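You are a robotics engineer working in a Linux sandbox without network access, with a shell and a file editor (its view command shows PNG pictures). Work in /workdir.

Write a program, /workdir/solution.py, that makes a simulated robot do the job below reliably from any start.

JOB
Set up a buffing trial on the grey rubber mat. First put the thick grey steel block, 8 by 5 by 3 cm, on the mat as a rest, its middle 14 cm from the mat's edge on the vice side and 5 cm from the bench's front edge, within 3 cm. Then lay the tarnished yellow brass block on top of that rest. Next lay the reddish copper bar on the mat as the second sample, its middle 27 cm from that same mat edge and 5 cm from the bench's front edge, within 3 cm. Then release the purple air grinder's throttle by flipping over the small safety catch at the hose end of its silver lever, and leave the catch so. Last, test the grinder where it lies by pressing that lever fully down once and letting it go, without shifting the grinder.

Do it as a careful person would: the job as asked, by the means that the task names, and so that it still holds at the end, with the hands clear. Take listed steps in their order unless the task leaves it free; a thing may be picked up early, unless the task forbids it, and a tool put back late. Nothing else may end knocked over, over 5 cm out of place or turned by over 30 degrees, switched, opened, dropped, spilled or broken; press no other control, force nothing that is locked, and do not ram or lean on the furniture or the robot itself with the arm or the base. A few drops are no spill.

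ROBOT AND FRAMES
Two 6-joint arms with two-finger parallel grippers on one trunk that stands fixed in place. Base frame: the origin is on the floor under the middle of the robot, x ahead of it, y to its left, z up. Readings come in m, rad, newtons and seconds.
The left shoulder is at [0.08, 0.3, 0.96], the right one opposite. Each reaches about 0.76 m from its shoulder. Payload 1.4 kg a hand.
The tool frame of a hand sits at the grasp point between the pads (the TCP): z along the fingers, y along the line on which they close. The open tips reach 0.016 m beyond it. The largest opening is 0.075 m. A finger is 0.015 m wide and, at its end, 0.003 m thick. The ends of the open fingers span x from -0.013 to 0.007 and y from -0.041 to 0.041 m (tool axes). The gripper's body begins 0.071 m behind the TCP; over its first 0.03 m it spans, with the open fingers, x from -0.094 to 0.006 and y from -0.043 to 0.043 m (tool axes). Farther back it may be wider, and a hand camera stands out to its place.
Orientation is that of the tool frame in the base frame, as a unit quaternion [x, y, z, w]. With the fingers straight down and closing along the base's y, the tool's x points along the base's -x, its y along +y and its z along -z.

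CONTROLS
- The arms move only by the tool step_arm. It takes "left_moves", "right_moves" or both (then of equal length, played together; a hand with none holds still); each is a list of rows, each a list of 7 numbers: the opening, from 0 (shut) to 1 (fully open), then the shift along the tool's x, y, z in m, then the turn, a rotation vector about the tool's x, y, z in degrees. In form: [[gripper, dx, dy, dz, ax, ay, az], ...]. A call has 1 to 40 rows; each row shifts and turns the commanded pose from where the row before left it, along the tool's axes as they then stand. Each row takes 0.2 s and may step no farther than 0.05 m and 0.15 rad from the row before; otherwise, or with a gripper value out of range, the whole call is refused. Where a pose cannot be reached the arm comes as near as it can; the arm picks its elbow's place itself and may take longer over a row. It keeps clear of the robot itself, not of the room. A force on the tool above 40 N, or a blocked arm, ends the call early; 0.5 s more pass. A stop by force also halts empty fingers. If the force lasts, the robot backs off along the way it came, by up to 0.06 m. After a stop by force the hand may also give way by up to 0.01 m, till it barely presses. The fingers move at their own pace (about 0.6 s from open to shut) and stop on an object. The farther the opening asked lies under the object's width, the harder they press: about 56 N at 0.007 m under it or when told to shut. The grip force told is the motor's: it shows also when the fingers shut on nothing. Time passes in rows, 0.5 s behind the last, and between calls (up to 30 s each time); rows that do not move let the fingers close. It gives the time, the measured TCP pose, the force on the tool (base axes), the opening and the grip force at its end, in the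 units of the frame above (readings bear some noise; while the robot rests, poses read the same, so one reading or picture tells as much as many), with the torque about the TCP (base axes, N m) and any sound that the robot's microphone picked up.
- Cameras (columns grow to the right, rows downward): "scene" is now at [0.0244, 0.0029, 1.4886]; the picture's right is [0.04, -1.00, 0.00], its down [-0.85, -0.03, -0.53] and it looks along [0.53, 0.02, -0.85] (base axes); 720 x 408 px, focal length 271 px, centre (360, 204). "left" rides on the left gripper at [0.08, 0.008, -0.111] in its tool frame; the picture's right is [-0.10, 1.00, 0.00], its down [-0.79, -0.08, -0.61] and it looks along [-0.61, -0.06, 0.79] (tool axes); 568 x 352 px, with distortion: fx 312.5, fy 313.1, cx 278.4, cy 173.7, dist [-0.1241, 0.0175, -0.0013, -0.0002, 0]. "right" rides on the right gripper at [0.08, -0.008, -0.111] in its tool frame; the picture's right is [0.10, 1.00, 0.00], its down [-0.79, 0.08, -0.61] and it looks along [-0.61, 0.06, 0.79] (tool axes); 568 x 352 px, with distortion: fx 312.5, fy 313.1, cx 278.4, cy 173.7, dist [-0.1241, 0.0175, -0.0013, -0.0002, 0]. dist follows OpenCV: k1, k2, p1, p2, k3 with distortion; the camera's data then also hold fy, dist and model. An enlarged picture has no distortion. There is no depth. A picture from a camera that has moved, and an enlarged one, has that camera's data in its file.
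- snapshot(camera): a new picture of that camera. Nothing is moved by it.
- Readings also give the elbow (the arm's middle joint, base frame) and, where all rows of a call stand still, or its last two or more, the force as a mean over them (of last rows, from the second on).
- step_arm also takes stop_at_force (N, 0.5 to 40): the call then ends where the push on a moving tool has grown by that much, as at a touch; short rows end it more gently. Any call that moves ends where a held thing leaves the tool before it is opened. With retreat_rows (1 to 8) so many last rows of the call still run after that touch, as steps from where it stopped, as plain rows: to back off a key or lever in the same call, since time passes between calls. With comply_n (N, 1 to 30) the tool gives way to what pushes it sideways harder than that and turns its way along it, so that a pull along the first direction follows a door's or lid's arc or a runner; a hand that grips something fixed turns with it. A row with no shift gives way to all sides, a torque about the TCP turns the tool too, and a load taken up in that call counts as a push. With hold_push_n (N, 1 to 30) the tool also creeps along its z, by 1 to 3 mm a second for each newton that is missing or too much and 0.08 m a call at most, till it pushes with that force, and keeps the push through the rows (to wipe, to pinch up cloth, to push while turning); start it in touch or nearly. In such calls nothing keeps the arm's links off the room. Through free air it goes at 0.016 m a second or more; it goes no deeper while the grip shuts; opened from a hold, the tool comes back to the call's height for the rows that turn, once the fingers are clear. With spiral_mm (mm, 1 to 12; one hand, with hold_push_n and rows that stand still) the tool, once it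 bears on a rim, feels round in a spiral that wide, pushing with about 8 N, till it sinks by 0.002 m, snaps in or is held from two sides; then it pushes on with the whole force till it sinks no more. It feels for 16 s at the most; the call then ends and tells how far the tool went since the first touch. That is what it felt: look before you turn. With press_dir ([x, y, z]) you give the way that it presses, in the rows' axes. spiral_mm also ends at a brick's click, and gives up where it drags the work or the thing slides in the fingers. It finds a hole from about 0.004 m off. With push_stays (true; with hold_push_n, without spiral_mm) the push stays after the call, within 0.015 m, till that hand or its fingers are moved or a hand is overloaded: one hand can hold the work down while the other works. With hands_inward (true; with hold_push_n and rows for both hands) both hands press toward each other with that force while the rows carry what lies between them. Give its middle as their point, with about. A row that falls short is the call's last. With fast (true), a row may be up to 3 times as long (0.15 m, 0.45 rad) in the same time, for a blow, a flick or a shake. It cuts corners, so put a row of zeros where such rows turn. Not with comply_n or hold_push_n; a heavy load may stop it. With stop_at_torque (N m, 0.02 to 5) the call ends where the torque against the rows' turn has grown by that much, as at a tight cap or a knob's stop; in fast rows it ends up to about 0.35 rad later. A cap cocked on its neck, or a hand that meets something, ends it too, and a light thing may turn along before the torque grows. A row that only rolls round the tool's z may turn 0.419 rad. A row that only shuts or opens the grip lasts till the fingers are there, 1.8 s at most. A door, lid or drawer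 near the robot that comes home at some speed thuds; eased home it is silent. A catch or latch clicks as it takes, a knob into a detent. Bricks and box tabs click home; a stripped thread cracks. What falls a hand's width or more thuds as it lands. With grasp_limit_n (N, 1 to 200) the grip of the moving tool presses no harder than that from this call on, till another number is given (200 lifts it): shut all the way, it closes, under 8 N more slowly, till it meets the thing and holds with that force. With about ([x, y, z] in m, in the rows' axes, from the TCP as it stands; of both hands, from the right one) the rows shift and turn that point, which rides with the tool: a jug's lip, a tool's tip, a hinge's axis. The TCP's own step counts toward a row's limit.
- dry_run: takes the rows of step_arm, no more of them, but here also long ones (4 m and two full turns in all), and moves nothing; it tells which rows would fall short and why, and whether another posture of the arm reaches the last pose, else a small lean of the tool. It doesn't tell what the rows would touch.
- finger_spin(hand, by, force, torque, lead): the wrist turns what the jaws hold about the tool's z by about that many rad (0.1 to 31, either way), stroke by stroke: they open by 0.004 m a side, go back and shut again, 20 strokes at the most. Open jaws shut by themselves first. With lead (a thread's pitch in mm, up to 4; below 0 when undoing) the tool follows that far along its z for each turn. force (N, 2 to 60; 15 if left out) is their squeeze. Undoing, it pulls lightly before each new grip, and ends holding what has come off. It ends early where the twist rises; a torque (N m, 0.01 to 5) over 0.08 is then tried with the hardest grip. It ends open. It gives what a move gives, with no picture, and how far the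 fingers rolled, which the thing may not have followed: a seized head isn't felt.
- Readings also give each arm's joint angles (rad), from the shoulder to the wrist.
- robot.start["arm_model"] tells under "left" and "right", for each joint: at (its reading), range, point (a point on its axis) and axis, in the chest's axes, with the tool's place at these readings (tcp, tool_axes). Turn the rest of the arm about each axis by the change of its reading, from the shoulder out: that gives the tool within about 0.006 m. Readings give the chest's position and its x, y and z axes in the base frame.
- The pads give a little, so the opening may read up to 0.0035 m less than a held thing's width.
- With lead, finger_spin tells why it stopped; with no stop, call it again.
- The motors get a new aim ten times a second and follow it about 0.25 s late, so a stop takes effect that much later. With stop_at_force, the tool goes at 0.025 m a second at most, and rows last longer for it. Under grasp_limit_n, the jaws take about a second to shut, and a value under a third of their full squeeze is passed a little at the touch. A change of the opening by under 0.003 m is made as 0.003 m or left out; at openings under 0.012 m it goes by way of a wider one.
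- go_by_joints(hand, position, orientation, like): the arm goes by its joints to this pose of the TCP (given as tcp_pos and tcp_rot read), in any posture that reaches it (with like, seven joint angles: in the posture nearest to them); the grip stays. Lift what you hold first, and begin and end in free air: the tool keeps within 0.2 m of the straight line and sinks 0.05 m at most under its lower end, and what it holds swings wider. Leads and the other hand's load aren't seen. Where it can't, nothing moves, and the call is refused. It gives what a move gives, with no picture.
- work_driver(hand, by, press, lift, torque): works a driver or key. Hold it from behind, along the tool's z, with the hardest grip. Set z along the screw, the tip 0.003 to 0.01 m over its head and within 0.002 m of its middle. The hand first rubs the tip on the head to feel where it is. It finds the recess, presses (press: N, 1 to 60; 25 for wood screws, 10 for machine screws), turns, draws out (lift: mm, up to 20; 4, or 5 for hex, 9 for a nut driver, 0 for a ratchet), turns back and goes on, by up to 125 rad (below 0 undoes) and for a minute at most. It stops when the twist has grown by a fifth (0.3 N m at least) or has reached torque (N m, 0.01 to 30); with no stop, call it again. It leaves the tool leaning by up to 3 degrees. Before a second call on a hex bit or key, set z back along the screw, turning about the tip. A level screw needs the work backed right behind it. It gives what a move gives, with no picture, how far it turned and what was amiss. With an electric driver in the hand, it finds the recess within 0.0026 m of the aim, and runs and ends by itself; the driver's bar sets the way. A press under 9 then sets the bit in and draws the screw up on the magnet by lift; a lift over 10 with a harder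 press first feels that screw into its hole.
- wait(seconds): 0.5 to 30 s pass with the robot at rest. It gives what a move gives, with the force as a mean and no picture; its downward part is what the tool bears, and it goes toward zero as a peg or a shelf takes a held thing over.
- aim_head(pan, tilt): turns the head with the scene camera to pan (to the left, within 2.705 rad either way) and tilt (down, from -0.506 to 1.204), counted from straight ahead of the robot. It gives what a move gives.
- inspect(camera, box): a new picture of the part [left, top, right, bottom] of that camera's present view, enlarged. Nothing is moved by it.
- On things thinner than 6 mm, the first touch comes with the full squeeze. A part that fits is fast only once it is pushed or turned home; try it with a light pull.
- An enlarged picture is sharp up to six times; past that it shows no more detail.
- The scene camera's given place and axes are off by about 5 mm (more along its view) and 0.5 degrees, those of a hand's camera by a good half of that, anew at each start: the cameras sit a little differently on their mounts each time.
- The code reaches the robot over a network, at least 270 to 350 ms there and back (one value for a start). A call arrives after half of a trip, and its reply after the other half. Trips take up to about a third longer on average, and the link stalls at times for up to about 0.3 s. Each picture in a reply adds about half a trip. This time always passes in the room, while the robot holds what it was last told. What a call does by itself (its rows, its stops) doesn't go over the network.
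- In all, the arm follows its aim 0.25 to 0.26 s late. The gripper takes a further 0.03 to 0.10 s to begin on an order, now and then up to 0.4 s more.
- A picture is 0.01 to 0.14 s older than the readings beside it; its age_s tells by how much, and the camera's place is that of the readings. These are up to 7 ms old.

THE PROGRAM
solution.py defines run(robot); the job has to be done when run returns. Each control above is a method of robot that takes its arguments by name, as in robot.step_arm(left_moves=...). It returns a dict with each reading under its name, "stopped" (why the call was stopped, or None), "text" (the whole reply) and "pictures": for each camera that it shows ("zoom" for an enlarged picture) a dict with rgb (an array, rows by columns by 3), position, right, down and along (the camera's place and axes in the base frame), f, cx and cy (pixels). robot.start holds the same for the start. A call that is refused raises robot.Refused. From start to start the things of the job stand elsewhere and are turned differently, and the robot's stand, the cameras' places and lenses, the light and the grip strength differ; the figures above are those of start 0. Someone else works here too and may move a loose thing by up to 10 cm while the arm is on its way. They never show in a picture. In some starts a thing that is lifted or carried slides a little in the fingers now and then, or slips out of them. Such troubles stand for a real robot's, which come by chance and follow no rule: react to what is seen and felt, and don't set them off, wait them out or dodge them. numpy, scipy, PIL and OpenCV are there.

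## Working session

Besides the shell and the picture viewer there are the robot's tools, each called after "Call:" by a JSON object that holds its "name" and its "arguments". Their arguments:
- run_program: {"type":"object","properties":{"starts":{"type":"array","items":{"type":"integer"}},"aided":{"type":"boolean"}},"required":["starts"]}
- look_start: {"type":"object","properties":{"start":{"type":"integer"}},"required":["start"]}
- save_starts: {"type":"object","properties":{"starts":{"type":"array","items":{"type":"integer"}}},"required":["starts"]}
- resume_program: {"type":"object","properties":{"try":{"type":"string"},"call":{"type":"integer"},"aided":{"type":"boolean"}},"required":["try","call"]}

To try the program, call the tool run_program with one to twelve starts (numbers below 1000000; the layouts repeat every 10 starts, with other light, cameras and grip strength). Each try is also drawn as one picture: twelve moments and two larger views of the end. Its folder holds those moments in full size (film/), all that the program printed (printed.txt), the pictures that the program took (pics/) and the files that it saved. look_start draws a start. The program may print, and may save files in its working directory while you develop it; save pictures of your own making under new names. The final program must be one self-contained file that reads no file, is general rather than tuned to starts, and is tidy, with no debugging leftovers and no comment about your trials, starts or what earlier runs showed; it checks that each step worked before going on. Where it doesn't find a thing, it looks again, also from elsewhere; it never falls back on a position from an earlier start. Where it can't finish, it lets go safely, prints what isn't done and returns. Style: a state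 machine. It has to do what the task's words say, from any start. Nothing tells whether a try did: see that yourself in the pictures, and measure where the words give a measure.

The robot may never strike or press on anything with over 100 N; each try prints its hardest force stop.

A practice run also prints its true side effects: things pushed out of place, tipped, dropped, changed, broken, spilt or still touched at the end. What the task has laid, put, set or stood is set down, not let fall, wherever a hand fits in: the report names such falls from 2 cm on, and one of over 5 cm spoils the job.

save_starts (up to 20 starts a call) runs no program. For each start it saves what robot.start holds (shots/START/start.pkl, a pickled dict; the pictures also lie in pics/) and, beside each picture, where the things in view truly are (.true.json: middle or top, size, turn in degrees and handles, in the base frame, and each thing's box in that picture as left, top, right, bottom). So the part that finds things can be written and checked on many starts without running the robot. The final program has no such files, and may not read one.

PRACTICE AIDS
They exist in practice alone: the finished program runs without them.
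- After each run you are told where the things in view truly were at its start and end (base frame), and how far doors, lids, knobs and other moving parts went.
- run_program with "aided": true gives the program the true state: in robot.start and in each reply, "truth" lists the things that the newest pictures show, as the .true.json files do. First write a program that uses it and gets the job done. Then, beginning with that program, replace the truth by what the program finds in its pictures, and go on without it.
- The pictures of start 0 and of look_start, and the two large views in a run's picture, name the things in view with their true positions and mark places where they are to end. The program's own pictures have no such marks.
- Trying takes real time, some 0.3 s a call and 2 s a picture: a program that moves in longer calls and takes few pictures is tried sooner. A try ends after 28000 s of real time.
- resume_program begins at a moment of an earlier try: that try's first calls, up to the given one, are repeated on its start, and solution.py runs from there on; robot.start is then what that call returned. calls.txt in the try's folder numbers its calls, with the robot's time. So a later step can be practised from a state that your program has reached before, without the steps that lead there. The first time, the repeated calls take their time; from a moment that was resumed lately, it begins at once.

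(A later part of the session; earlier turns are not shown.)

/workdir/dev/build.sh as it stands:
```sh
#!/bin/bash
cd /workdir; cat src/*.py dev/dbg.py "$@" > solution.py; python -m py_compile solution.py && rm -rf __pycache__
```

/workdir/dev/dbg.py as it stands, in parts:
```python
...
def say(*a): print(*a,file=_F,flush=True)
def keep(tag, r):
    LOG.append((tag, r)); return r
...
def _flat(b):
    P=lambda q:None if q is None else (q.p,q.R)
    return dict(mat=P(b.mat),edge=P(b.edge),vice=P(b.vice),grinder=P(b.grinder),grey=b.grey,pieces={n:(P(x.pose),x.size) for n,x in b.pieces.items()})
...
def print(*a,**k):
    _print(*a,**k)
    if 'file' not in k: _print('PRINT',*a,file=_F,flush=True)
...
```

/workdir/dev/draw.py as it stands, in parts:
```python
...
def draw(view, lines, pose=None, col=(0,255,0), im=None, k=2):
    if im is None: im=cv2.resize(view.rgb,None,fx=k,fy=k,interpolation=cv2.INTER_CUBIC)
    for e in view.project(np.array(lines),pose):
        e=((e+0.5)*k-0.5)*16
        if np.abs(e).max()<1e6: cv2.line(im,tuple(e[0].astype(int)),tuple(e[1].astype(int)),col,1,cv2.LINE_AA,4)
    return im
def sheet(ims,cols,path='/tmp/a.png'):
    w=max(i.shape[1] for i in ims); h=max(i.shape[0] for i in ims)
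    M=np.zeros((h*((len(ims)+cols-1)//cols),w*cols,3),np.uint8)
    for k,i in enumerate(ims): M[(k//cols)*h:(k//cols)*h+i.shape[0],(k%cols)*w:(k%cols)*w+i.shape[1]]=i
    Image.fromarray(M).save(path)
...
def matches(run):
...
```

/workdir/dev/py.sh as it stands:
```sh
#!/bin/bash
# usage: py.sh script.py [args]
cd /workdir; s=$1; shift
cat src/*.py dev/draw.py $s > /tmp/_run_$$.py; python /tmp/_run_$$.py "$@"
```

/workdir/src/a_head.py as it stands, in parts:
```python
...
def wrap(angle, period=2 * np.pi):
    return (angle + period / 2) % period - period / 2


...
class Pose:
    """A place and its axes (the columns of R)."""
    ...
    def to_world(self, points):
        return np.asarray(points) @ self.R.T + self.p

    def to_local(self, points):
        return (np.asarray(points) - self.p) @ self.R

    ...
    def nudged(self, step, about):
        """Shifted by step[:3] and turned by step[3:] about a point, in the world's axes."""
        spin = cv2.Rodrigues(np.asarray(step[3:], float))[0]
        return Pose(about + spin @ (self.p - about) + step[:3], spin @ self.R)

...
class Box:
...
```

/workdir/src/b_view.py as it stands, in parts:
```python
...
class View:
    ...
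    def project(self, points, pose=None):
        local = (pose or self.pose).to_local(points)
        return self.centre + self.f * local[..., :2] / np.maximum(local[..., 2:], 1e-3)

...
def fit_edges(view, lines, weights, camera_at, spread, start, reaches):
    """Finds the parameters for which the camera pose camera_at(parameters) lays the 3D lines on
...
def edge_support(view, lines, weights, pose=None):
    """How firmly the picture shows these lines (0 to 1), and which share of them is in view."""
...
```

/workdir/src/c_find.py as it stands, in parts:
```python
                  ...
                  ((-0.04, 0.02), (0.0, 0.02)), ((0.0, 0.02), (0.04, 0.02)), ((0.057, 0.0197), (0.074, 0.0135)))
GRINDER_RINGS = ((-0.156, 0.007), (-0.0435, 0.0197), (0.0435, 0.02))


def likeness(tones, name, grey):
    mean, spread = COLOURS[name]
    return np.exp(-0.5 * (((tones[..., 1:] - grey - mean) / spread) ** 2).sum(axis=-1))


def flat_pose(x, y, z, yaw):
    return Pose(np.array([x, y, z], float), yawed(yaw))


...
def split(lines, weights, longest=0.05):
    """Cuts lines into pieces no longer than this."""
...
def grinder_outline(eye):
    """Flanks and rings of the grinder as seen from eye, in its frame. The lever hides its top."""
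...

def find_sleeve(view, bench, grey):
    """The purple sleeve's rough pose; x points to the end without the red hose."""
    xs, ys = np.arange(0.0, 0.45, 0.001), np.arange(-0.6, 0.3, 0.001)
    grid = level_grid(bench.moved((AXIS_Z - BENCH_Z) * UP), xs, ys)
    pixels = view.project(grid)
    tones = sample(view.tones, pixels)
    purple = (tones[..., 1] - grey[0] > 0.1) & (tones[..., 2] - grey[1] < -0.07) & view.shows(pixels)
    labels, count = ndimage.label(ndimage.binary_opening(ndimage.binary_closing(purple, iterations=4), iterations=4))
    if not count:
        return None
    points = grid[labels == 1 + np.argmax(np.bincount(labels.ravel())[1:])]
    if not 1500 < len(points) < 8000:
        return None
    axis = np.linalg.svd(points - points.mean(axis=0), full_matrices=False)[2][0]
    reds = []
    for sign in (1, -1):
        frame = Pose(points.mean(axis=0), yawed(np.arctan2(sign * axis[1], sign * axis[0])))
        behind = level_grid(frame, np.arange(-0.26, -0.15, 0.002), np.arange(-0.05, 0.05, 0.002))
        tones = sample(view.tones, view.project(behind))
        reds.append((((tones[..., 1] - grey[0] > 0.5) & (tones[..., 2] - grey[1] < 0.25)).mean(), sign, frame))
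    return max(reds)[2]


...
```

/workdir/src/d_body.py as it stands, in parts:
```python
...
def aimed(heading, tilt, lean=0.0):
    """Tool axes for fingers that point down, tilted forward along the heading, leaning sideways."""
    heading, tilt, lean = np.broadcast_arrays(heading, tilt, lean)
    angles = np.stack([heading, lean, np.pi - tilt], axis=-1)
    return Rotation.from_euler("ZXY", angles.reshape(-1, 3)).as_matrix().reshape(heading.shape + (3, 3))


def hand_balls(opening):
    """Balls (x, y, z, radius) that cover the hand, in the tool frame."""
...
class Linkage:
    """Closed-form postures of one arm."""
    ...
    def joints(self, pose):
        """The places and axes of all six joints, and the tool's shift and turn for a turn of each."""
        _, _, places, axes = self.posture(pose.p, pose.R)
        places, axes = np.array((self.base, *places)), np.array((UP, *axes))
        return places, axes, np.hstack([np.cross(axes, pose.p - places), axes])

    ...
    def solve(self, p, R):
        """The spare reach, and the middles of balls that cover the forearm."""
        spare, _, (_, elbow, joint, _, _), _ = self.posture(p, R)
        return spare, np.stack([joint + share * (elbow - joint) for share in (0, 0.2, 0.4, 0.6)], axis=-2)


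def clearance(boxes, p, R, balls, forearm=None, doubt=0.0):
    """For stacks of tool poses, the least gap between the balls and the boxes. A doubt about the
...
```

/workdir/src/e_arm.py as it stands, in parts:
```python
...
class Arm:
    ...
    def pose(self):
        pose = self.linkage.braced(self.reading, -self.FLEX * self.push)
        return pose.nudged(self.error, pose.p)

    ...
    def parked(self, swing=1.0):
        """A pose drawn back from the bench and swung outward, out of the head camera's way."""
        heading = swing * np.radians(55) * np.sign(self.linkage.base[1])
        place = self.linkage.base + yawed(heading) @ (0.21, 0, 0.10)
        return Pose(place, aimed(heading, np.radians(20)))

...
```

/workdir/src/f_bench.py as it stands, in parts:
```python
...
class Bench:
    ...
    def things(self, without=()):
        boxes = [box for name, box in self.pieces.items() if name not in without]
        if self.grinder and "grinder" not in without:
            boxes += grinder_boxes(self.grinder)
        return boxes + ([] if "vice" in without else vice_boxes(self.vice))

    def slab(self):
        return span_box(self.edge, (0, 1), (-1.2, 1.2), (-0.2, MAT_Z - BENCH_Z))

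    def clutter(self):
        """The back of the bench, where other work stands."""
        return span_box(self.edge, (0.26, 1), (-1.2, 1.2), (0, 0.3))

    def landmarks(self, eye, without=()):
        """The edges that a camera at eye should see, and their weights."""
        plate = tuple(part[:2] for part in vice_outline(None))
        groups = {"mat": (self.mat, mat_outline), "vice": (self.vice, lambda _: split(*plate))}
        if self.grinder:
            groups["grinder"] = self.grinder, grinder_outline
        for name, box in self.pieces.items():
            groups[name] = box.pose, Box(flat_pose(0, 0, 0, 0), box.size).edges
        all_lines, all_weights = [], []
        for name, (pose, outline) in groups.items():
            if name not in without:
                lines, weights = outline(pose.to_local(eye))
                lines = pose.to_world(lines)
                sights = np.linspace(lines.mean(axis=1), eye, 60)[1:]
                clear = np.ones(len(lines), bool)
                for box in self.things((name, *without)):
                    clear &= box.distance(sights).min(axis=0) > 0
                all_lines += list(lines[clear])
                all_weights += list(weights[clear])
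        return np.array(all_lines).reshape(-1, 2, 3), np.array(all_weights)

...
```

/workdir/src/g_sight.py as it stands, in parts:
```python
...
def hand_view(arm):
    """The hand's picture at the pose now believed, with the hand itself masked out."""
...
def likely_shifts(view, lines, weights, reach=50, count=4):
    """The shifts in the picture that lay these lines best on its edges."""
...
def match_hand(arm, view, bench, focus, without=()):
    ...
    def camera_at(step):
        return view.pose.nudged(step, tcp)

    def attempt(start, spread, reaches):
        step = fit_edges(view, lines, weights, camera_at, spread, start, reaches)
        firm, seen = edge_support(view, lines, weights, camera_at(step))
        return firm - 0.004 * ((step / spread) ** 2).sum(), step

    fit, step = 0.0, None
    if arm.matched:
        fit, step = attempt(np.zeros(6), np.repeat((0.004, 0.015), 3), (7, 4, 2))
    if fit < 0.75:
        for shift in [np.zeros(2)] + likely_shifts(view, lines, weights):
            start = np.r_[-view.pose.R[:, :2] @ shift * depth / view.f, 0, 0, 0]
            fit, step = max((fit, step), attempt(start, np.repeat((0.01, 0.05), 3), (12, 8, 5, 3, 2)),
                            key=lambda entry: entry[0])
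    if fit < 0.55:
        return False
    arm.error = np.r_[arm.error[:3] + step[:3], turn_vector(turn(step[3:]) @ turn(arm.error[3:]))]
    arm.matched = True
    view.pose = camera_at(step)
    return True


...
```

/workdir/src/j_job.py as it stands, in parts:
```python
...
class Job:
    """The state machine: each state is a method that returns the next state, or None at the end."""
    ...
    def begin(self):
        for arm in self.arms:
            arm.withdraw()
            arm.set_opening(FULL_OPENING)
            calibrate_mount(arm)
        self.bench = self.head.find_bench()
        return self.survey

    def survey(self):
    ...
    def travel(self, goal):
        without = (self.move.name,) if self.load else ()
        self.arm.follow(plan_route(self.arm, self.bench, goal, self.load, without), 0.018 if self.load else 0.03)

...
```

View /tmp/a.png

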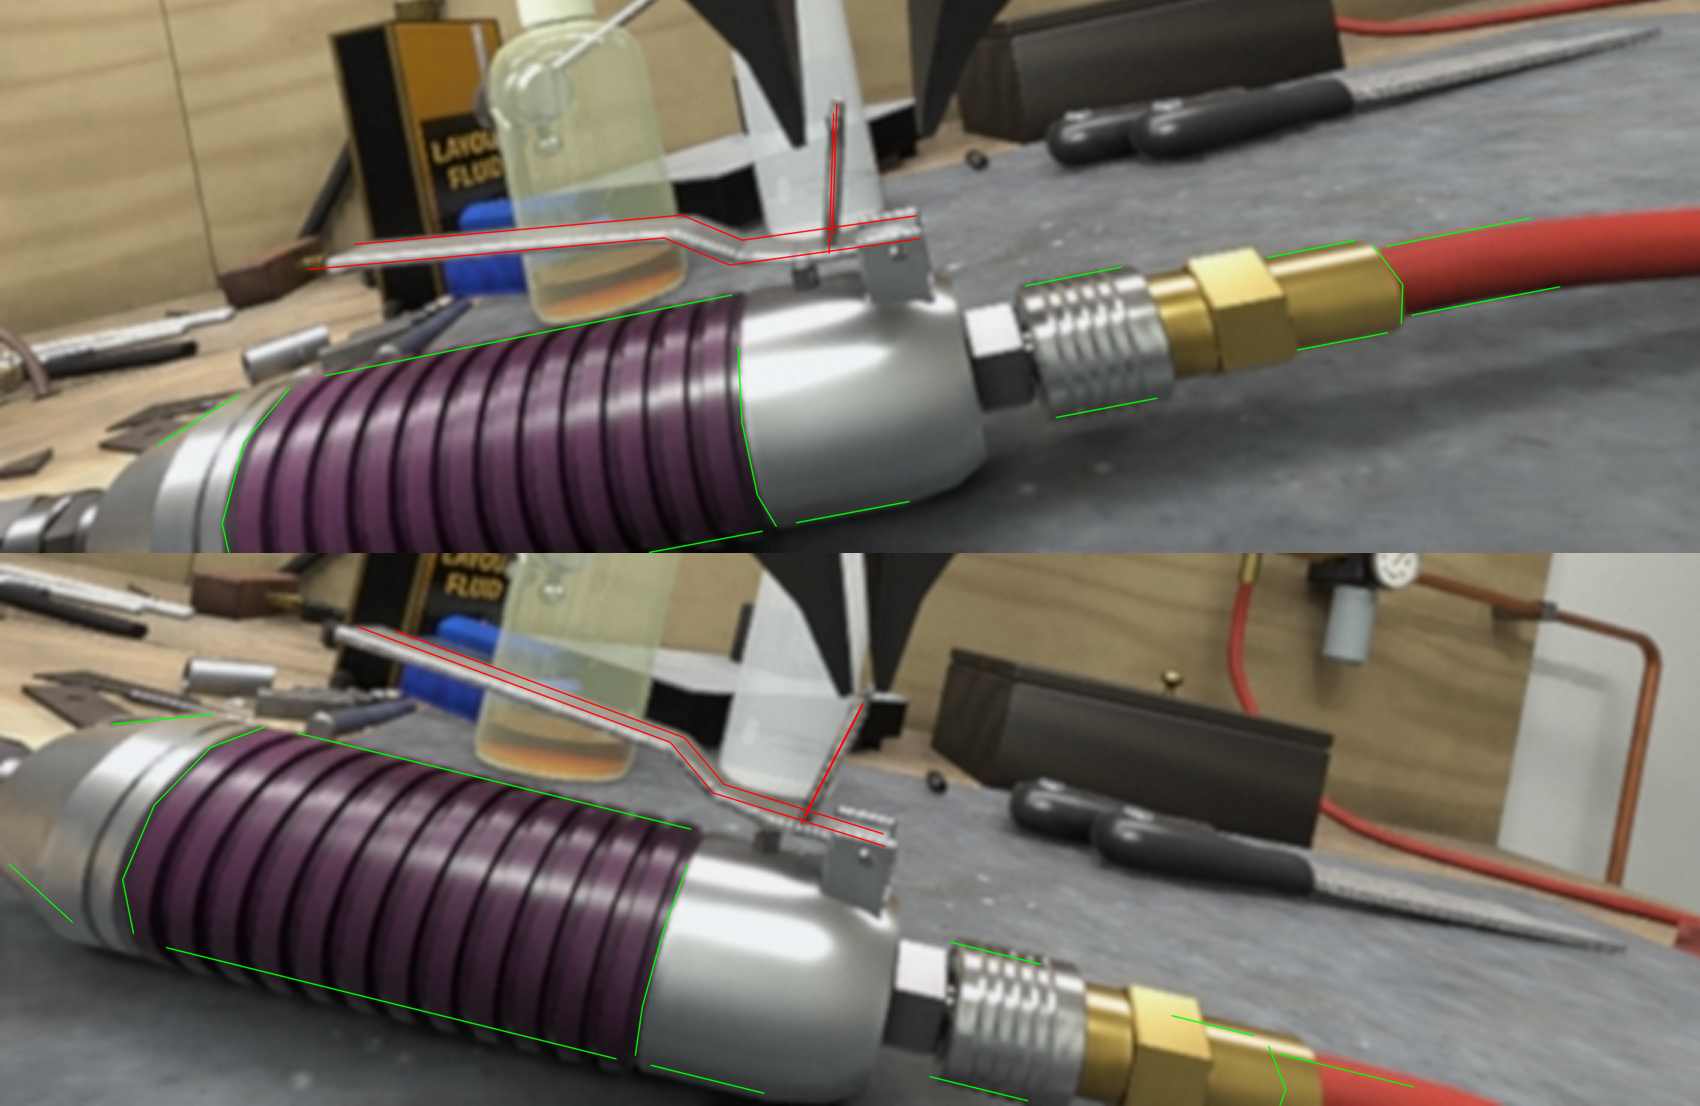

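```bash
cd /workdir && cp /tmp/lib.py dev/lib.py && cat > /tmp/exp.py <<'EOF'
def experiment(robot):
    job=Job(robot); job.begin(); job.head.survey(job.bench); b=job.bench; g=b.grinder
    rng=np.random.default_rng(1)
    for arm in job.arms:
        job.arm=arm; n=0
        for k in range(400):
            F=b.edge.to_world((rng.uniform(0.05,0.13),rng.uniform(-0.1,0.08),0.02))
            out=np.arctan2(*(F-arm.linkage.base)[1::-1])
            R=aimed(out+rng.uniform(-1.3,1.3),rng.uniform(0.1,0.75),rng.uniform(-0.5,0.5)); p=F-R@(0,0,0.13)
            spare,fore=arm.solve(p[None],R[None])
            if spare[0]<0.02 or clearance(b.things()+[b.slab(),b.clutter()],p[None],R[None],hand_balls(0.075),fore,0.06)[0]<0.035: continue
            try: job.travel(Pose(p,R))
            except Setback as e: say(e); continue
            v=hand_view(arm)
            keep('match',dict(rgb=v.rgb,f=v.f,centre=v.centre,pose=(v.pose.p,v.pose.R),hidden=v.hidden>0.5,reading=(arm.reading.p,arm.reading.R),error=arm.error,matched=False,focus=F,without=(),bench=_flat(b),side=arm.side,mount=arm.mount,width=arm.width,sliding=arm.sliding))
            n+=1
            if n==12: break
        job.travel(arm.parked())
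    keep('start',dict(model=robot.start['arm_model'],chest=robot.start['chest position']))
EOF
dev/build.sh /tmp/exp.py
```

```text
(no output)
```

Call:
{"name": "run_program", "arguments": {"starts": [2,20], "aided": true}}

```text
start 2: the program ran to its end; ended at 132 s after 68 calls; force stops 0; side effects: none; picture: runs/017_start2/film.png
truly, at the start (base frame, m): rough steel block middle [0.511, 0.207, 0.895], turned -173.0 degrees; rubber bench mat top [0.525, -0.16, 0.888], turned -90.0 degrees; tarnished brass block middle [0.606, 0.208, 0.89], turned -180.0 degrees; tarnished copper bar middle [0.568, 0.281, 0.888], turned 0.0 degrees; throttle lever middle [0.601, 0.001, 0.942], turned to -0.0 degrees (shut 0.0, open 10.0); vice jaw middle [0.418, 0.438, 0.955], slid to -0.0004 (shut -0.036, open 0.07); vice handle middle [0.324, 0.438, 0.933], turned to -39.4 degrees (shut 0.0, open 360.0); vice tommy bar middle [0.321, 0.48, 0.882], slid to -0.0 (shut 0.0, open 0.132); air hose coupler middle [0.58, -0.097, 0.908], turned -12.0 degrees; fine buffing disc middle [0.635, 0.157, 0.909], turned -12.0 degrees; grinder spindle middle [0.631, 0.136, 0.909], turned to 0.0 degrees (shut 0.0, open 360.0); rubber bench mat middle [0.681, -0.244, 0.884], turned -91.0 degrees; coupler locking sleeve middle [0.584, -0.076, 0.908], slid to -0.0 (shut 0.0, open 0.005); lamp power switch middle [0.429, 0.0, 0.767], turned to 14.0 degrees (shut -14.0, open 14.0); air die grinder middle [0.602, 0.007, 0.912], turned -12.0 degrees; stainless rag can middle [0.75, 0.34, 0.971], turned -90.0 degrees
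truly, at the end (base frame, m): rough steel block middle [0.511, 0.207, 0.895], turned -173.0 degrees; rubber bench mat top [0.525, -0.16, 0.888], turned -90.0 degrees; tarnished brass block middle [0.606, 0.208, 0.89], turned -180.0 degrees; tarnished copper bar middle [0.568, 0.281, 0.888], turned 0.0 degrees; throttle safety catch middle [0.593, -0.037, 0.948], turned to -0.0 degrees (shut 0.0, open 65.0); throttle lever middle [0.601, 0.001, 0.942], turned to -0.0 degrees (shut 0.0, open 10.0); vice handle middle [0.324, 0.438, 0.933], turned to -39.4 degrees (shut 0.0, open 360.0); vice tommy bar middle [0.321, 0.48, 0.882], slid to -0.0 (shut 0.0, open 0.132); aluminium workpiece middle [0.43, 0.435, 1.023], turned -90.0 degrees; vice jaw middle [0.418, 0.438, 0.955], slid to -0.0004 (shut -0.036, open 0.07)
truly, parts that move: throttle lever turns from 0 (shut) to 10 (open) degrees: -0 at the start, -0 to -0 on the way, -0 at the end; vice jaw slides from -36 (shut) to 70 (open) mm: -0.4 at the start, -0.4 to -0.4 on the way, -0.4 at the end; vice handle turns from 0 (shut) to 360 (open) degrees: -39.4 at the start, -39.4 to -39.4 on the way, -39.4 at the end; vice tommy bar slides from 0 (shut) to 132 (open) mm: -0 at the start, -0 to -0 on the way, -0 at the end; grinder spindle turns from 0 (shut) to 360 (open) degrees: 0 at the start, 0 to 0 on the way, 0 at the end; coupler locking sleeve slides from 0 (shut) to 5 (open) mm: -0 at the start, -0 to -0 on the way, -0 at the end; lamp power switch turns from -14 (shut) to 14 (open) degrees: 14 at the start, 14 to 14 on the way, 14 at the end; throttle safety catch turns from 0 (shut) to 65 (open) degrees: -0 at the start, -0 to -0 on the way, -0 at the end

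start 20: the program ran to its end; ended at 136 s after 67 calls; force stops 0; side effects: none; picture: runs/017_start20/film.png
truly, at the start (base frame, m): rough steel block middle [0.453, 0.228, 0.895], turned -55.0 degrees; rubber bench mat top [0.475, -0.16, 0.888], turned -90.0 degrees; tarnished brass block middle [0.605, 0.217, 0.89], turned 121.0 degrees; tarnished copper bar middle [0.508, 0.307, 0.888], turned 0.0 degrees; throttle lever middle [0.551, 0.001, 0.942], turned to -0.0 degrees (shut 0.0, open 10.0); vice handle middle [0.274, 0.438, 0.933], turned to -39.4 degrees (shut 0.0, open 360.0); vice jaw middle [0.368, 0.438, 0.955], slid to -0.0004 (shut -0.036, open 0.07); vice tommy bar middle [0.271, 0.48, 0.882], slid to -0.0 (shut 0.0, open 0.132); air hose coupler middle [0.53, -0.097, 0.908], turned -12.0 degrees; fine buffing disc middle [0.585, 0.157, 0.909], turned -12.0 degrees; coupler locking sleeve middle [0.534, -0.076, 0.908], slid to -0.0 (shut 0.0, open 0.005); grinder spindle middle [0.581, 0.136, 0.909], turned to 0.0 degrees (shut 0.0, open 360.0); rubber bench mat middle [0.631, -0.244, 0.884], turned -91.0 degrees; lamp power switch middle [0.379, 0.0, 0.767], turned to 14.0 degrees (shut -14.0, open 14.0); air die grinder middle [0.552, 0.007, 0.912], turned -12.0 degrees; stainless rag can middle [0.7, 0.34, 0.971], turned -90.0 degrees
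truly, at the end (base frame, m): rough steel block middle [0.453, 0.228, 0.895], turned -55.0 degrees; rubber bench mat top [0.475, -0.16, 0.888], turned -90.0 degrees; tarnished brass block middle [0.605, 0.217, 0.89], turned 121.0 degrees; tarnished copper bar middle [0.508, 0.307, 0.888], turned 0.0 degrees; throttle lever middle [0.551, 0.001, 0.942], turned to -0.0 degrees (shut 0.0, open 10.0); vice handle middle [0.274, 0.438, 0.933], turned to -39.4 degrees (shut 0.0, open 360.0); vice tommy bar middle [0.271, 0.48, 0.882], slid to -0.0 (shut 0.0, open 0.132); aluminium workpiece middle [0.38, 0.435, 1.023], turned -90.0 degrees; vice jaw middle [0.368, 0.438, 0.955], slid to -0.0004 (shut -0.036, open 0.07)
truly, parts that move: throttle lever turns from 0 (shut) to 10 (open) degrees: -0 at the start, -0 to -0 on the way, -0 at the end; vice handle turns from 0 (shut) to 360 (open) degrees: -39.4 at the start, -39.4 to -39.4 on the way, -39.4 at the end; vice jaw slides from -36 (shut) to 70 (open) mm: -0.4 at the start, -0.4 to -0.4 on the way, -0.4 at the end; vice tommy bar slides from 0 (shut) to 132 (open) mm: -0 at the start, -0 to -0 on the way, -0 at the end; coupler locking sleeve slides from 0 (shut) to 5 (open) mm: -0 at the start, -0 to -0 on the way, -0 at the end; grinder spindle turns from 0 (shut) to 360 (open) degrees: 0 at the start, 0 to 0 on the way, 0 at the end; lamp power switch turns from -14 (shut) to 14 (open) degrees: 14 at the start, 14 to 14 on the way, 14 at the end; throttle safety catch turns from 0 (shut) to 65 (open) degrees: -0 at the start, -0 to -0 on the way, -0 at the end
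```

```bash
cd /workdir && nproc && cat > /tmp/t2.py <<'EOF'
from multiprocessing import Pool
def job(args):
    run,k=args
    a,v,b,focus,wo=M[run][k]
    lines,w=b.landmarks(v.pose.p); ok=(v.pose.to_local(lines)[...,2]>0.04).all(axis=1); lines,w=lines[ok],w[ok]
    w=w/(1+(np.linalg.norm(lines.mean(axis=1)-focus,axis=1)/0.25)**2)
    tcp=a.reading.p; depth=v.pose.to_local(focus)[2]; cam=lambda s:v.pose.nudged(s,tcp)
    res=[]
    for sh in [np.zeros(2)]+likely_shifts(v,lines,w):
        st=np.r_[-v.pose.R[:,:2]@sh*depth/v.f,0,0,0]
        s=fit_edges(v,lines,w,cam,np.repeat((.01,.05),3),st,(12,12,8,5,3,2))
        res.append((edge_support(v,lines,w,cam(s))[0],s))
    f,s=max(res,key=lambda e:e[0])
    return a.side,a.reading.p,a.reading.R,f,s,draw(v,lines,cam(s),k=1)[::-1,::-1]
M={r:matches('017_start'+r) for r in('2','20')}
cv2.setNumThreads(1)
out={}
with Pool(4) as P:
    for r in M: out[r]=P.map(job,[(r,k) for k in range(len(M[r]))])
pickle.dump(out,open('/tmp/cal.pkl','wb'))
np.set_printoptions(precision=1)
for r in out:
    for side,p,R,f,s,_ in out[r]:
        e=Rotation.from_matrix(R).as_euler('ZXY',degrees=True)
        print(r,side[0],p*1000,np.array([e[0],e[1],wrap(180-e[2],360)]).round(),round(f,2),s[:3]*1000,np.degrees(s[3:]),'tool',np.degrees(s[3:])@R)
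EOF
dev/py.sh /tmp/t2.py
```

```text
2
2 l [ 519.5  182.4 1003.7] [-46. -11.  35.] 0.96 [-7.8  0.6 -2.1] [-1.4 -0.7  0.2] tool [ 0.4 -1.5 -0.2]
2 l [457.6  67.4 987.3] [-27.  27.  42.] 0.94 [-4.9  4.  -2.8] [-0.8  1.7 -0.8] tool [ 1.9  0.7 -0.1]
2 l [ 492.9  102.1 1013.4] [-54.  27.  12.] 0.92 [-5.2  1.4 -9.1] [-1.3  0.6 -0.6] tool [ 1.2 -0.9 -0. ]
2 l [ 463.3   39.  1003.1] [-10.   6.  34.] 0.96 [-3.8  4.8 -5.8] [-1.1  1.2 -0.4] tool [ 1.4  1.  -0.3]
2 l [436.3 125.1 999.2] [38. -1. 38.] 0.94 [-4.4  2.4 -6.3] [-1.6  0.8 -0.2] tool [ 0.7  1.6 -0.3]
2 l [437.6  18.3 994.5] [-7. 27. 36.] 0.97 [-3.   6.8 -7.6] [-1.1  1.3  0. ] tool [ 1.3  1.1 -0.3]
2 l [ 469.6   88.5 1007. ] [-66.  12.  34.] 0.96 [-7.6  7.4 -8.4] [-1.8 -1.  -1.2] tool [ 0.3 -2.3  0.8]
2 l [ 457.8  129.2 1011.1] [-37.  -2.  30.] 0.96 [-5.3  1.  -2.8] [-1.5  0.4 -0.6] tool [ 1.6 -0.5 -0.2]
2 l [ 494.3   95.8 1009.6] [ 15. -20.  25.] 0.91 [-3.   4.2 -2.4] [-1.5  1.3 -0.5] tool [ 1.   1.7 -0.5]
2 l [ 462.1  183.2 1008.7] [ 6.  1. 31.] 0.94 [-3.7  0.7 -5.7] [-2.2  0.4 -0.7] tool [ 2.2  0.7 -0.5]
2 l [472.6  83.  992.3] [-31. -12.  42.] 0.93 [-5.8  4.1 -0.8] [-1.1  0.8 -0.5] tool [ 1.3  0.2 -0.5]
2 l [ 430.2  196.5 1005.1] [-8.  2. 35.] 0.95 [-3.4 -0.2 -5.8] [-1.9 -0.1 -0.9] tool [ 2.  -0.4 -0.3]
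2 r [466.2  29.8 988.2] [35. 26. 41.] 0.96 [ 1.8  2.9 -5.3] [-2.3  1.4 -1.2] tool [2.2 1.7 0.9]
2 r [519.9  51.9 988.2] [ 92. -27.  41.] 0.93 [-6.8  2.9 -5.6] [-3.1  0.3 -2.2] tool [0.  3.7 0.7]
2 r [ 428.1   72.2 1003.5] [17. -5. 38.] 0.96 [-3.   1.9 -2.7] [-1.9 -1.3 -1.9] tool [ 2.9 -0.5  0.1]
2 r [ 456.    12.1 1000.6] [ 55. -26.  28.] 0.97 [-6.1  3.4 -3.4] [-1.6 -0.3 -1.3] tool [1.3 1.6 0. ]
2 r [450.6 103.8 995.7] [25. -5. 42.] 0.96 [-3.3  1.  -3.1] [-2.  -0.9 -1.8] tool [ 2.8  0.2 -0.2]
2 r [458.4 123.1 992.8] [ 81. -26.  38.] 0.95 [-6.6  2.2 -7.8] [-1.5  0.  -2.1] tool [1.  2.2 0.9]
2 r [ 468.    36.9 1005.9] [37.  8. 36.] 0.96 [-5.6  4.2 -5.5] [-2.3  0.1 -1.7] tool [2.5 1.2 0.5]
2 r [469.2 -52.2 994. ] [ 76. -15.  41.] 0.96 [-7.7  4.9 -6.4] [-2.1  0.8 -1.7] tool [0.5 2.6 0.9]
2 r [ 452.5    9.4 1008.5] [ 6. 19. 28.] 0.97 [-3.1  2.7 -4.6] [-2.2 -0.1 -2.1] tool [ 2.9 -0.6  0.8]
2 r [493.7 -42.  998.8] [39. 22. 35.] 0.96 [-6.4  7.  -5. ] [-2.5  1.1 -1.8] tool [2.5 1.6 1.4]
2 r [460.4  87.6 992.9] [ 76. -20.  37.] 0.95 [-5.9  1.9 -6.7] [-2.1 -0.4 -2.3] tool [1.7 2.6 0.6]
2 r [438.3  51.4 995.6] [-27.  21.  38.] 0.97 [-2.   0.9 -1.2] [-2.1 -1.2 -1.7] tool [ 1.6 -2.4 -0.1]
20 l [ 475.6  184.  1004.3] [-48. -11.  35.] 0.98 [-2.2  8.1 -0.8] [0.7 1.3 0.5] tool [-0.1  1.3 -1. ]
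20 l [412.9  72.5 987.9] [-29.  26.  43.] 0.98 [-1.2  9.2 -1.2] [ 1.5  1.1 -0.1] tool [0.  1.5 1.1]
20 l [ 445.5  105.8 1013.4] [-56.  27.  12.] 0.97 [-1.3  5.5  1.2] [ 1.7  1.  -0.1] tool [0.1 1.7 1. ]
20 l [ 417.5   43.7 1005.1] [-13.   7.  35.] 0.98 [-1.9  9.1 -3.1] [1.4 0.7 0.2] tool [-1.1  1.   0.6]
20 l [390.7 127.9 999.4] [36. -1. 38.] 0.95 [-2.6  5.  -2. ] [ 1.5  0.4 -0.5] tool [-0.8 -0.5  1.3]
20 l [ 394.7   -0.3 1004.1] [-12.  19.  32.] 0.98 [-1.1  8.2  1.2] [1.8 0.9 0.4] tool [-1.3  1.3  0.9]
20 l [390.5  22.6 990.8] [-10.  27.  35.] 0.98 [-1.2  8.7 -0. ] [ 1.6  0.5 -0.1] tool [-1.   0.7  1.2]
20 l [ 425.    91.9 1007.8] [-69.  12.  35.] 0.94 [-0.1  7.7 -2.6] [ 1.2  1.8 -0. ] tool [ 1.3  1.7 -0.4]
20 l [ 413.3  132.3 1012.9] [-40.  -2.  31.] 0.98 [-2.6  6.5 -2.1] [1.1 1.1 0.2] tool [-0.2  1.6 -0.2]
20 l [ 454.5  163.8 1023.3] [17. -3. 19.] 0.96 [-3.7  3.6 -1.3] [ 0.9  0.6 -0.2] tool [-0.9  0.3  0.5]
20 l [ 450.2   96.6 1009.2] [ 13. -20.  25.] 0.95 [-1.4  8.2 -4.1] [0.9 1.4 0.2] tool [-1.3  1.  -0. ]
20 l [ 414.3  187.  1009. ] [ 5.  1. 31.] 0.95 [-3.5  5.3 -1.5] [ 0.6  1.  -0.1] tool [-0.5  1.   0.5]
20 r [408.3 -11.1 996. ] [ 36. -12.  42.] 0.96 [ 1.5 -6.4 -2.5] [-2.6  1.1  0.8] tool [ 0.2  2.2 -1.9]
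20 r [425.8  27.5 989.6] [39. 26. 42.] 0.95 [ 0.1 -3.8 -5. ] [-1.8  0.1  0.7] tool [ 0.9  1.4 -1. ]
20 r [477.7  50.7 988.1] [ 95. -28.  41.] 0.9 [ 5.7 -4.7 -3.9] [-1.8  0.   0.7] tool [-1.1  1.3 -1. ]
20 r [ 420.2   28.5 1005.4] [ 26. -20.  31.] 0.95 [ 2.5 -4.2 -1.4] [-2.7  1.4  0.6] tool [ 0.8  2.1 -2.1]
20 r [ 462.8  -40.  1007.5] [109.  -9.  34.] 0.93 [ 4.  -2.3 -0.4] [-0.3  0.3  0.8] tool [-0.8  0.  -0.5]
20 r [ 380.9   67.1 1002.1] [20. -5. 38.] 0.96 [ 3.2 -4.1 -6.1] [-2.7  0.5  0.7] tool [ 1.3  1.3 -2.1]
20 r [410.1   8.  999.6] [ 58. -27.  28.] 0.97 [ 2.5 -4.7 -3.7] [-2.   1.1  1.5] tool [-1.   1.4 -2.2]
20 r [378.3  47.  996.9] [-26.   8.  42.] 0.97 [ 1.  -3.8 -5.2] [-2.5  1.4  0.8] tool [ 1.6  0.3 -2.4]
20 r [ 416.5   63.8 1007. ] [ 60. -27.  24.] 0.95 [ 3.  -1.7 -6.2] [-2.2  0.2  1. ] tool [ 0.1  1.3 -2.1]
20 r [460.2  96.4 990.8] [ 96. -17.  42.] 0.94 [ 2.1 -1.1 -6.9] [-1.4 -0.7  0.2] tool [ 0.   1.3 -0.8]
20 r [406.4  99.2 994.8] [28. -6. 42.] 0.95 [ 3.5 -4.8 -6.3] [-2.9  0.3  0.6] tool [ 1.3  1.6 -2.2]
20 r [415.9 119.5 991.7] [ 84. -26.  38.] 0.92 [ 3.9 -1.4 -8.9] [-2.1 -0.6  0.6] tool [-0.2  1.5 -1.6]
```

```bash
cd /workdir && cat > /tmp/t3.py <<'EOF'
out=pickle.load(open('/tmp/cal.pkl','rb'))
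np.set_printoptions(precision=2)
for r in out:
    S=[x for t,x in pickle.load(open(f'/workdir/runs/017_start{r}/log.pkl','rb')) if t=='start'][0]
    for side in('left','right'):
        lk=Linkage(S['model'][side],np.array(S['chest']))
        D=[x for x in out[r] if x[0]==side]
        W=np.repeat((1/0.002,1/0.009),3)
        for name in('const','joint','joint+tool'):
            A=[];y=[]
            for _,p,R,f,s,_ in D:
                J=lk.joints(Pose(p,R))[2].T
                T=np.block([[R,np.zeros((3,3))],[np.zeros((3,3)),R]])
                G=np.hstack([np.eye(6)*np.repeat((0.007,0.01 if name!='const' else 0.05),3),J*np.array([.01,.01,.01,.03,.03,.03])*(name!='const'),T*np.repeat((.002,.01),3)*(name=='joint+tool')])
                A.append(G*W[:,None]); y.append(s*W)
            A=np.vstack(A);y=np.concatenate(y)
            u=np.linalg.solve(A.T@A+np.eye(18),A.T@y); res=(y-A@u).reshape(-1,6)/W
            print(r,side,name,res.std(0)[:3]*1000,np.degrees(res.std(0)[3:]),np.degrees(u[6:12]*np.array([.01,.01,.01,.03,.03,.03])))
EOF
dev/py.sh /tmp/t3.py
```

```text
2 left const [1.55 2.4  2.6 ] [0.38 0.79 0.38] [0. 0. 0. 0. 0. 0.]
2 left joint [1.6  2.05 2.05] [0.28 0.62 0.3 ] [ 0.43 -0.27  0.12  0.24  2.1   0.18]
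2 left joint+tool [0.99 2.02 1.96] [0.27 0.56 0.3 ] [ 0.41 -0.31  0.17  0.18  2.05  0.12]
2 right const [2.58 1.66 1.81] [0.4  0.82 0.33] [0. 0. 0. 0. 0. 0.]
2 right joint [2.16 1.28 1.13] [0.34 0.29 0.31] [0.54 0.04 0.06 1.39 2.32 1.49]
2 right joint+tool [1.61 1.13 0.92] [0.34 0.3  0.31] [ 0.43  0.03 -0.06  1.51  2.4   1.23]
20 left const [1.03 1.77 1.54] [0.39 0.39 0.26] [0. 0. 0. 0. 0. 0.]
20 left joint [0.85 1.71 1.12] [0.2  0.34 0.26] [ 0.07  0.19  0.18  1.08 -0.36 -0.05]
20 left joint+tool [0.55 1.37 0.97] [0.18 0.28 0.26] [ 0.08  0.19  0.2   1.15 -0.41  0.03]
20 right const [1.42 1.55 2.35] [0.7  0.68 0.29] [0. 0. 0. 0. 0. 0.]
20 right joint [1.21 1.3  1.9 ] [0.24 0.33 0.26] [-0.41  0.64  0.35  0.55 -0.18 -2.08]
20 right joint+tool [1.1  1.33 1.89] [0.22 0.33 0.26] [-0.3   0.61  0.33  0.64 -0.25 -1.67]
```

```bash
cd /workdir && cat > /tmp/t3.py <<'EOF'
out=pickle.load(open('/tmp/cal.pkl','rb'))
M={r:matches('017_start'+r) for r in('2','20')}
lever=np.array([(0.028,0.043),(-0.034,0.036),(-0.044,0.029),(-0.066,0.0277)])
ims=[]
for r,k in [('2',3),('2',5),('2',19),('2',21),('20',6),('20',12),('20',16),('20',18)]:
    a,v,b,focus,wo=M[r][k]; g=b.grinder
    v.pose=v.pose.nudged(out[r][k][4],a.reading.p)
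    eye=g.to_local(v.pose.p); s=np.sign(eye[1])
    ex=[[(p[0],y,p[1]-dz),(c[0],y,c[1]-dz)] for p,c in zip(lever,lever[1:]) for y,dz in((-s*.006,0),(s*.006,0.0022))]+[[(-0.061,y,0.027),(-0.067,y,0.051)] for y in (-.0045,.0045)]
    im=draw(v,g.to_world(grinder_outline(eye)[0]),k=4); draw(v,g.to_world(ex),col=(255,0,0),im=im,k=4)
    c=(v.project(g.to_world((-0.02,0,0.025)))*4).astype(int)
    im=cv2.getRectSubPix(im,(760,420),tuple(c.astype(float)))
    ims.append(im[::-1,::-1]); print(eye)
sheet(ims,2)
EOF
dev/py.sh /tmp/t3.py
```

```text
[-0.0216  0.2634  0.1377]
[-0.0683  0.2825  0.1222]
[-0.2381  0.1256  0.1182]
[-0.2014  0.157   0.1315]
[-0.056   0.2913  0.1265]
[-0.1758  0.2219  0.121 ]
[-0.1968  0.0063  0.1484]
[-0.163   0.1954  0.1496]
```

View /tmp/a.png

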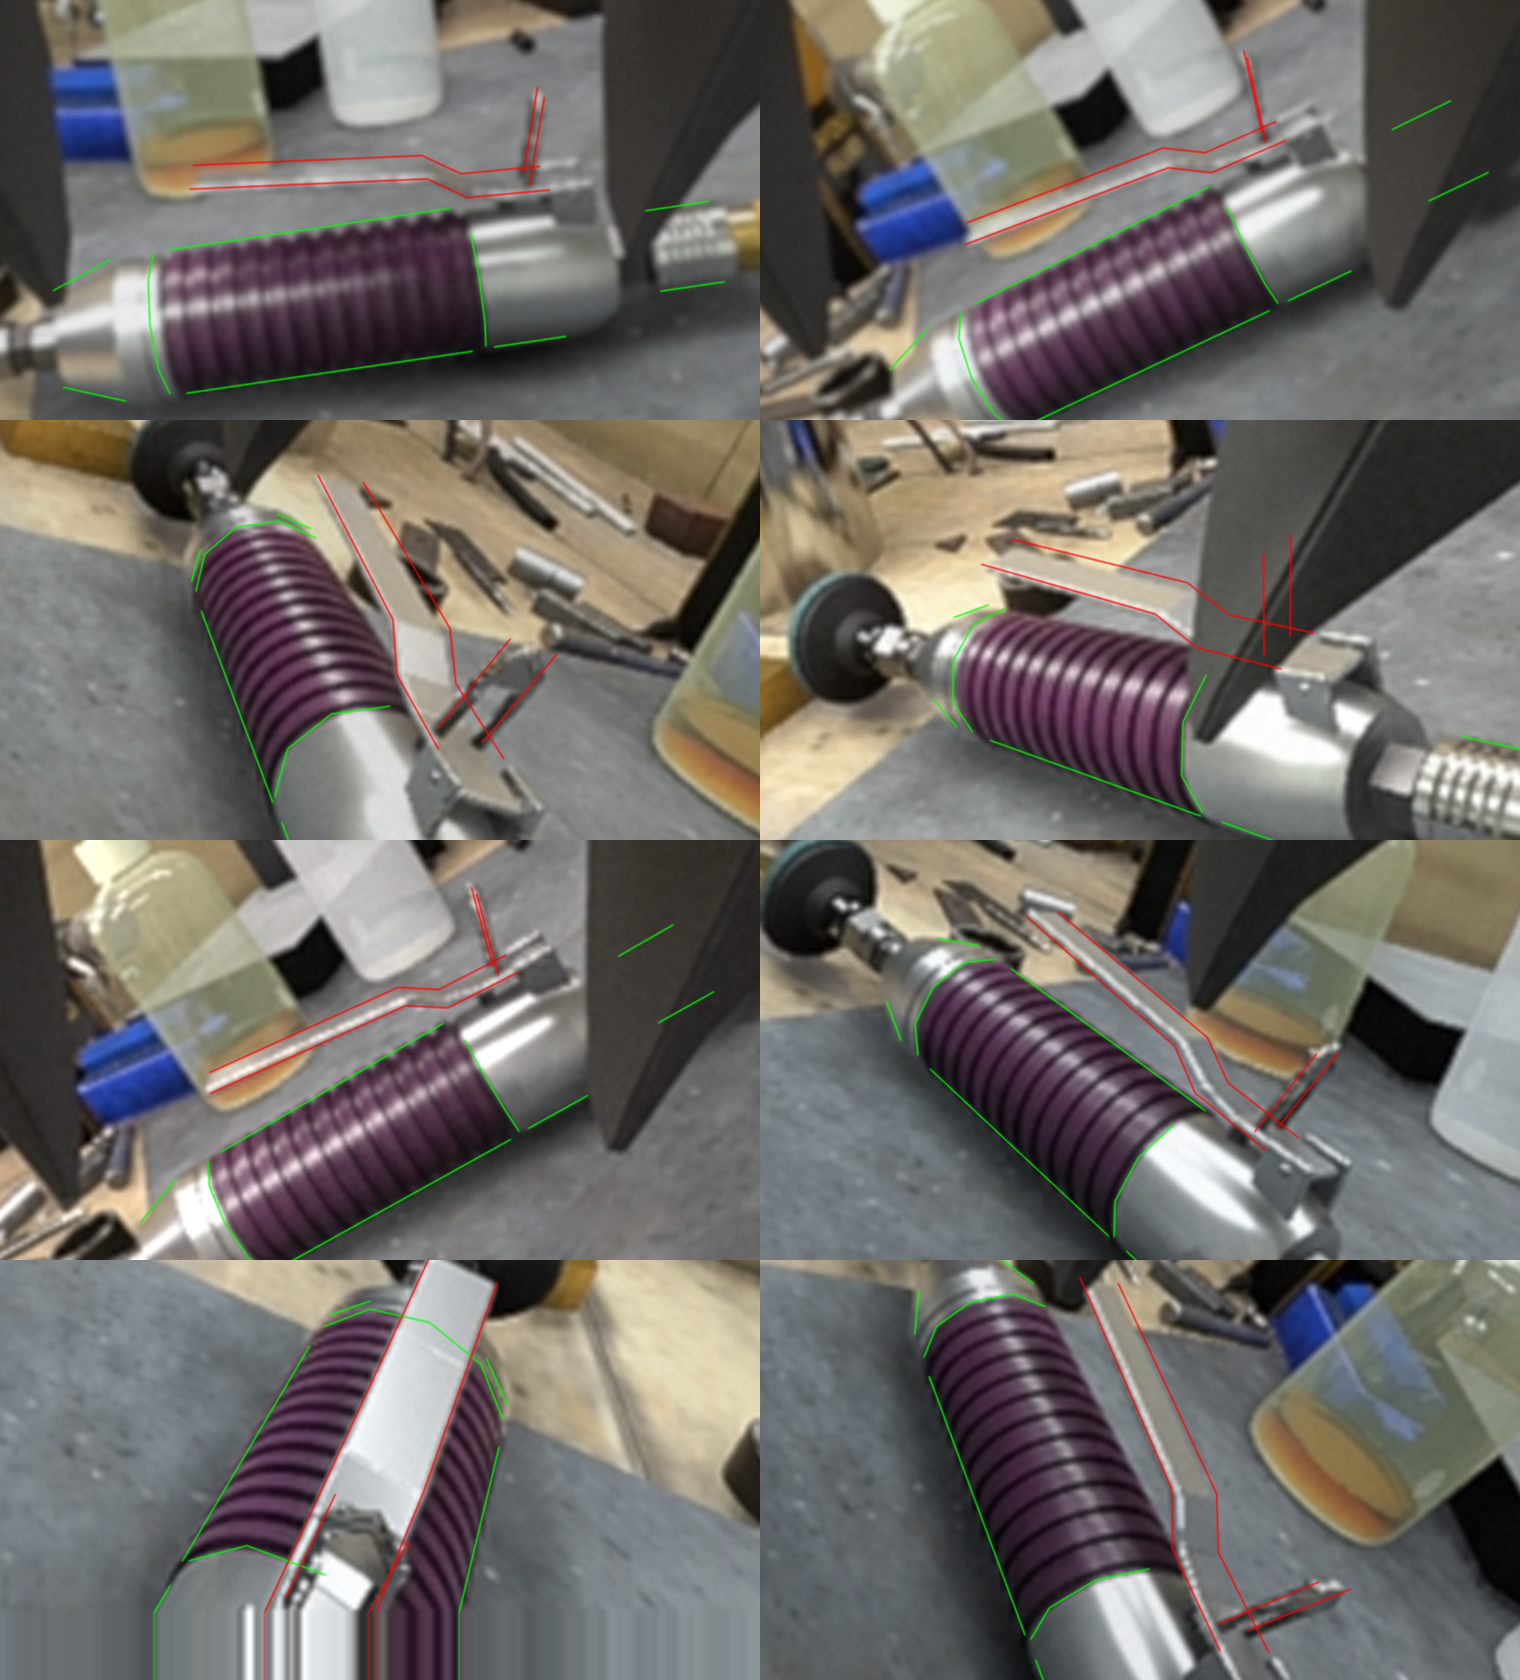

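```bash
cd /workdir && python - <<'EOF'
p='src/c_find.py'; s=open(p).read()
s=s.replace('''GRINDER_RINGS = ((-0.156, 0.007), (-0.0435, 0.0197), (0.0435, 0.02))
''','''GRINDER_RINGS = ((-0.156, 0.007), (-0.0435, 0.0197), (0.0435, 0.02))
# Pairs of (x, z) along the top of the released lever.
LEVER_TOP = ((0.027, 0.0429), (-0.003, 0.0395), (-0.034, 0.036), (-0.044, 0.029))
LEVER_PIVOT = np.array([-0.073, 0.0, 0.024])
CATCH_PIVOT = np.array([-0.061, 0.0, 0.027])
CATCH_LOCKED, CATCH_FLIPPED = np.radians([-14, 51])  # its lean toward the disc
''')
s=s.replace('''def find_sleeve(''','''def lever_outline(eye):
    """The lever's two long edges as seen from eye, in the grinder's frame."""
    lines = []
    for y in (-0.0058, 0.0058):
        edge = [(x, y, z - 0.0022 * (eye[1] / y > 1)) for x, z in LEVER_TOP]
        lines += list(zip(edge, edge[1:]))
    return np.array(lines), np.ones(len(lines))


def find_sleeve(''')
open(p,'w').write(s)
p='src/f_bench.py'; s=open(p).read()
s=s.replace('''        groups = {"mat": (self.mat, mat_outline), "vice": (self.vice, lambda _: split(*plate))}
        if self.grinder:
            groups["grinder"] = self.grinder, grinder_outline
        for name, box in self.pieces.items():
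            groups[name] = box.pose, Box(flat_pose(0, 0, 0, 0), box.size).edges
        all_lines, all_weights = [], []
        for name, (pose, outline) in groups.items():
''','''        groups = [("mat", self.mat, mat_outline), ("vice", self.vice, lambda _: split(*plate))]
        if self.grinder:
            groups += [("grinder", self.grinder, outline) for outline in (grinder_outline, lever_outline)]
        for name, box in self.pieces.items():
            groups.append((name, box.pose, Box(flat_pose(0, 0, 0, 0), box.size).edges))
        all_lines, all_weights = [], []
        for name, pose, outline in groups:
''')
open(p,'w').write(s)
p='src/g_sight.py'; s=open(p).read()
a=s.index("    def attempt(start, spread, reaches):"); b=s.index("    if fit < 0.55:")
s=s[:a]+'''    def attempt(shift, reaches):
        start = np.r_[-view.pose.R[:, :2] @ shift * depth / view.f, 0, 0, 0]
        step = fit_edges(view, lines, weights, camera_at, spread, start, reaches)
        firm, _ = edge_support(view, lines, weights, camera_at(step))
        return firm - 0.004 * ((step / spread) ** 2).sum(), step

    spread = np.repeat((0.004, 0.008) if arm.matched else (0.01, 0.04), 3)
    shifts = [np.zeros(2)] + likely_shifts(view, lines, weights)
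    fit, step = max((attempt(shift, reaches) for shift in shifts for reaches in ((12, 8, 5, 3, 2), (5, 3, 2))),
                    key=lambda entry: entry[0])
'''+s[b:]
open(p,'w').write(s)
EOF
cat dev/t_plan.py | head -40
```

```text
np.set_printoptions(precision=1)
class FakeRobot: pass
for k in range(10):
    rb=FakeRobot(); rb.start=pickle.load(open(f'shots/{k}/start.pkl','rb')); o=stand(k)
    arms=[Arm(rb,s) for s in ('left','right')]
    P=lambda x,y,z,a: flat_pose(x+o[0],y+o[1],z,np.radians(a))
    b=Bench(P(.4047,.116,MAT_Z,-1),P(.4,.116,BENCH_Z,0),P(.4,.438,BENCH_Z,0),USUAL_GREY,None,P(.557,.026,AXIS_Z,78),{n:true_box(layout(k),n) for n in SIZES})
    print('layout',k)
    for n in SIZES:
        for it in range(3):
            t=time.time()
            try: m=plan_move(b,arms,n)
            except Setback as e: print('  ',e); break
            arm=m.grip.arm; a=m.grip.pose(b,m.source,m.lean); z=m.grip.pose(b,m.target)
            c1=grip_costs(b,n,[m.grip],[m.source],m.lean)[0,0]; c2=grip_costs(b,n,[m.grip],[m.target])[0,0]
            arm.reading=arm.parked(); arm.opening=arm.width=m.grip.opening(m.source.size); arm.matched=False
            lo=plan_lookout(arm,b,a); r1=plan_route(arm,b,lo); arm.matched=True; arm.reading=lo; r1+=plan_route(arm,b,standing_off(a))
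            a0=m.grip.pose(b,m.source); load=Box(a0.inverse()@m.source.pose,m.source.size)
            arm.reading=a.moved(UP*0.03); arm.width=m.grip.width(m.source.size)
            try: r2=plan_route(arm,b,z.moved(UP*0.03),load,(n,))
            except Setback as e: print(e); r2=[a]
            print('  ',n,arm.side,'q',m.grip.quarter,'tilt',round(np.degrees(m.grip.tilt)),'lean',round(np.degrees(m.lean)),'head',round(np.degrees(wrap(m.source.pose.yaw+m.grip.quarter*np.pi/2))),round(np.degrees(wrap(m.target.pose.yaw+m.grip.quarter*np.pi/2))),'to',b.edge.to_local(m.target.pose.p)*1000,'cost',round(c1,1),round(c2,1),'legs',len(r1),len(r2),'maxh',round(1000*(max(q.p[2] for q in r2)-a.p[2])),round(time.time()-t,1))
            b.pieces[n]=m.target
            if b.in_place(n): break
```

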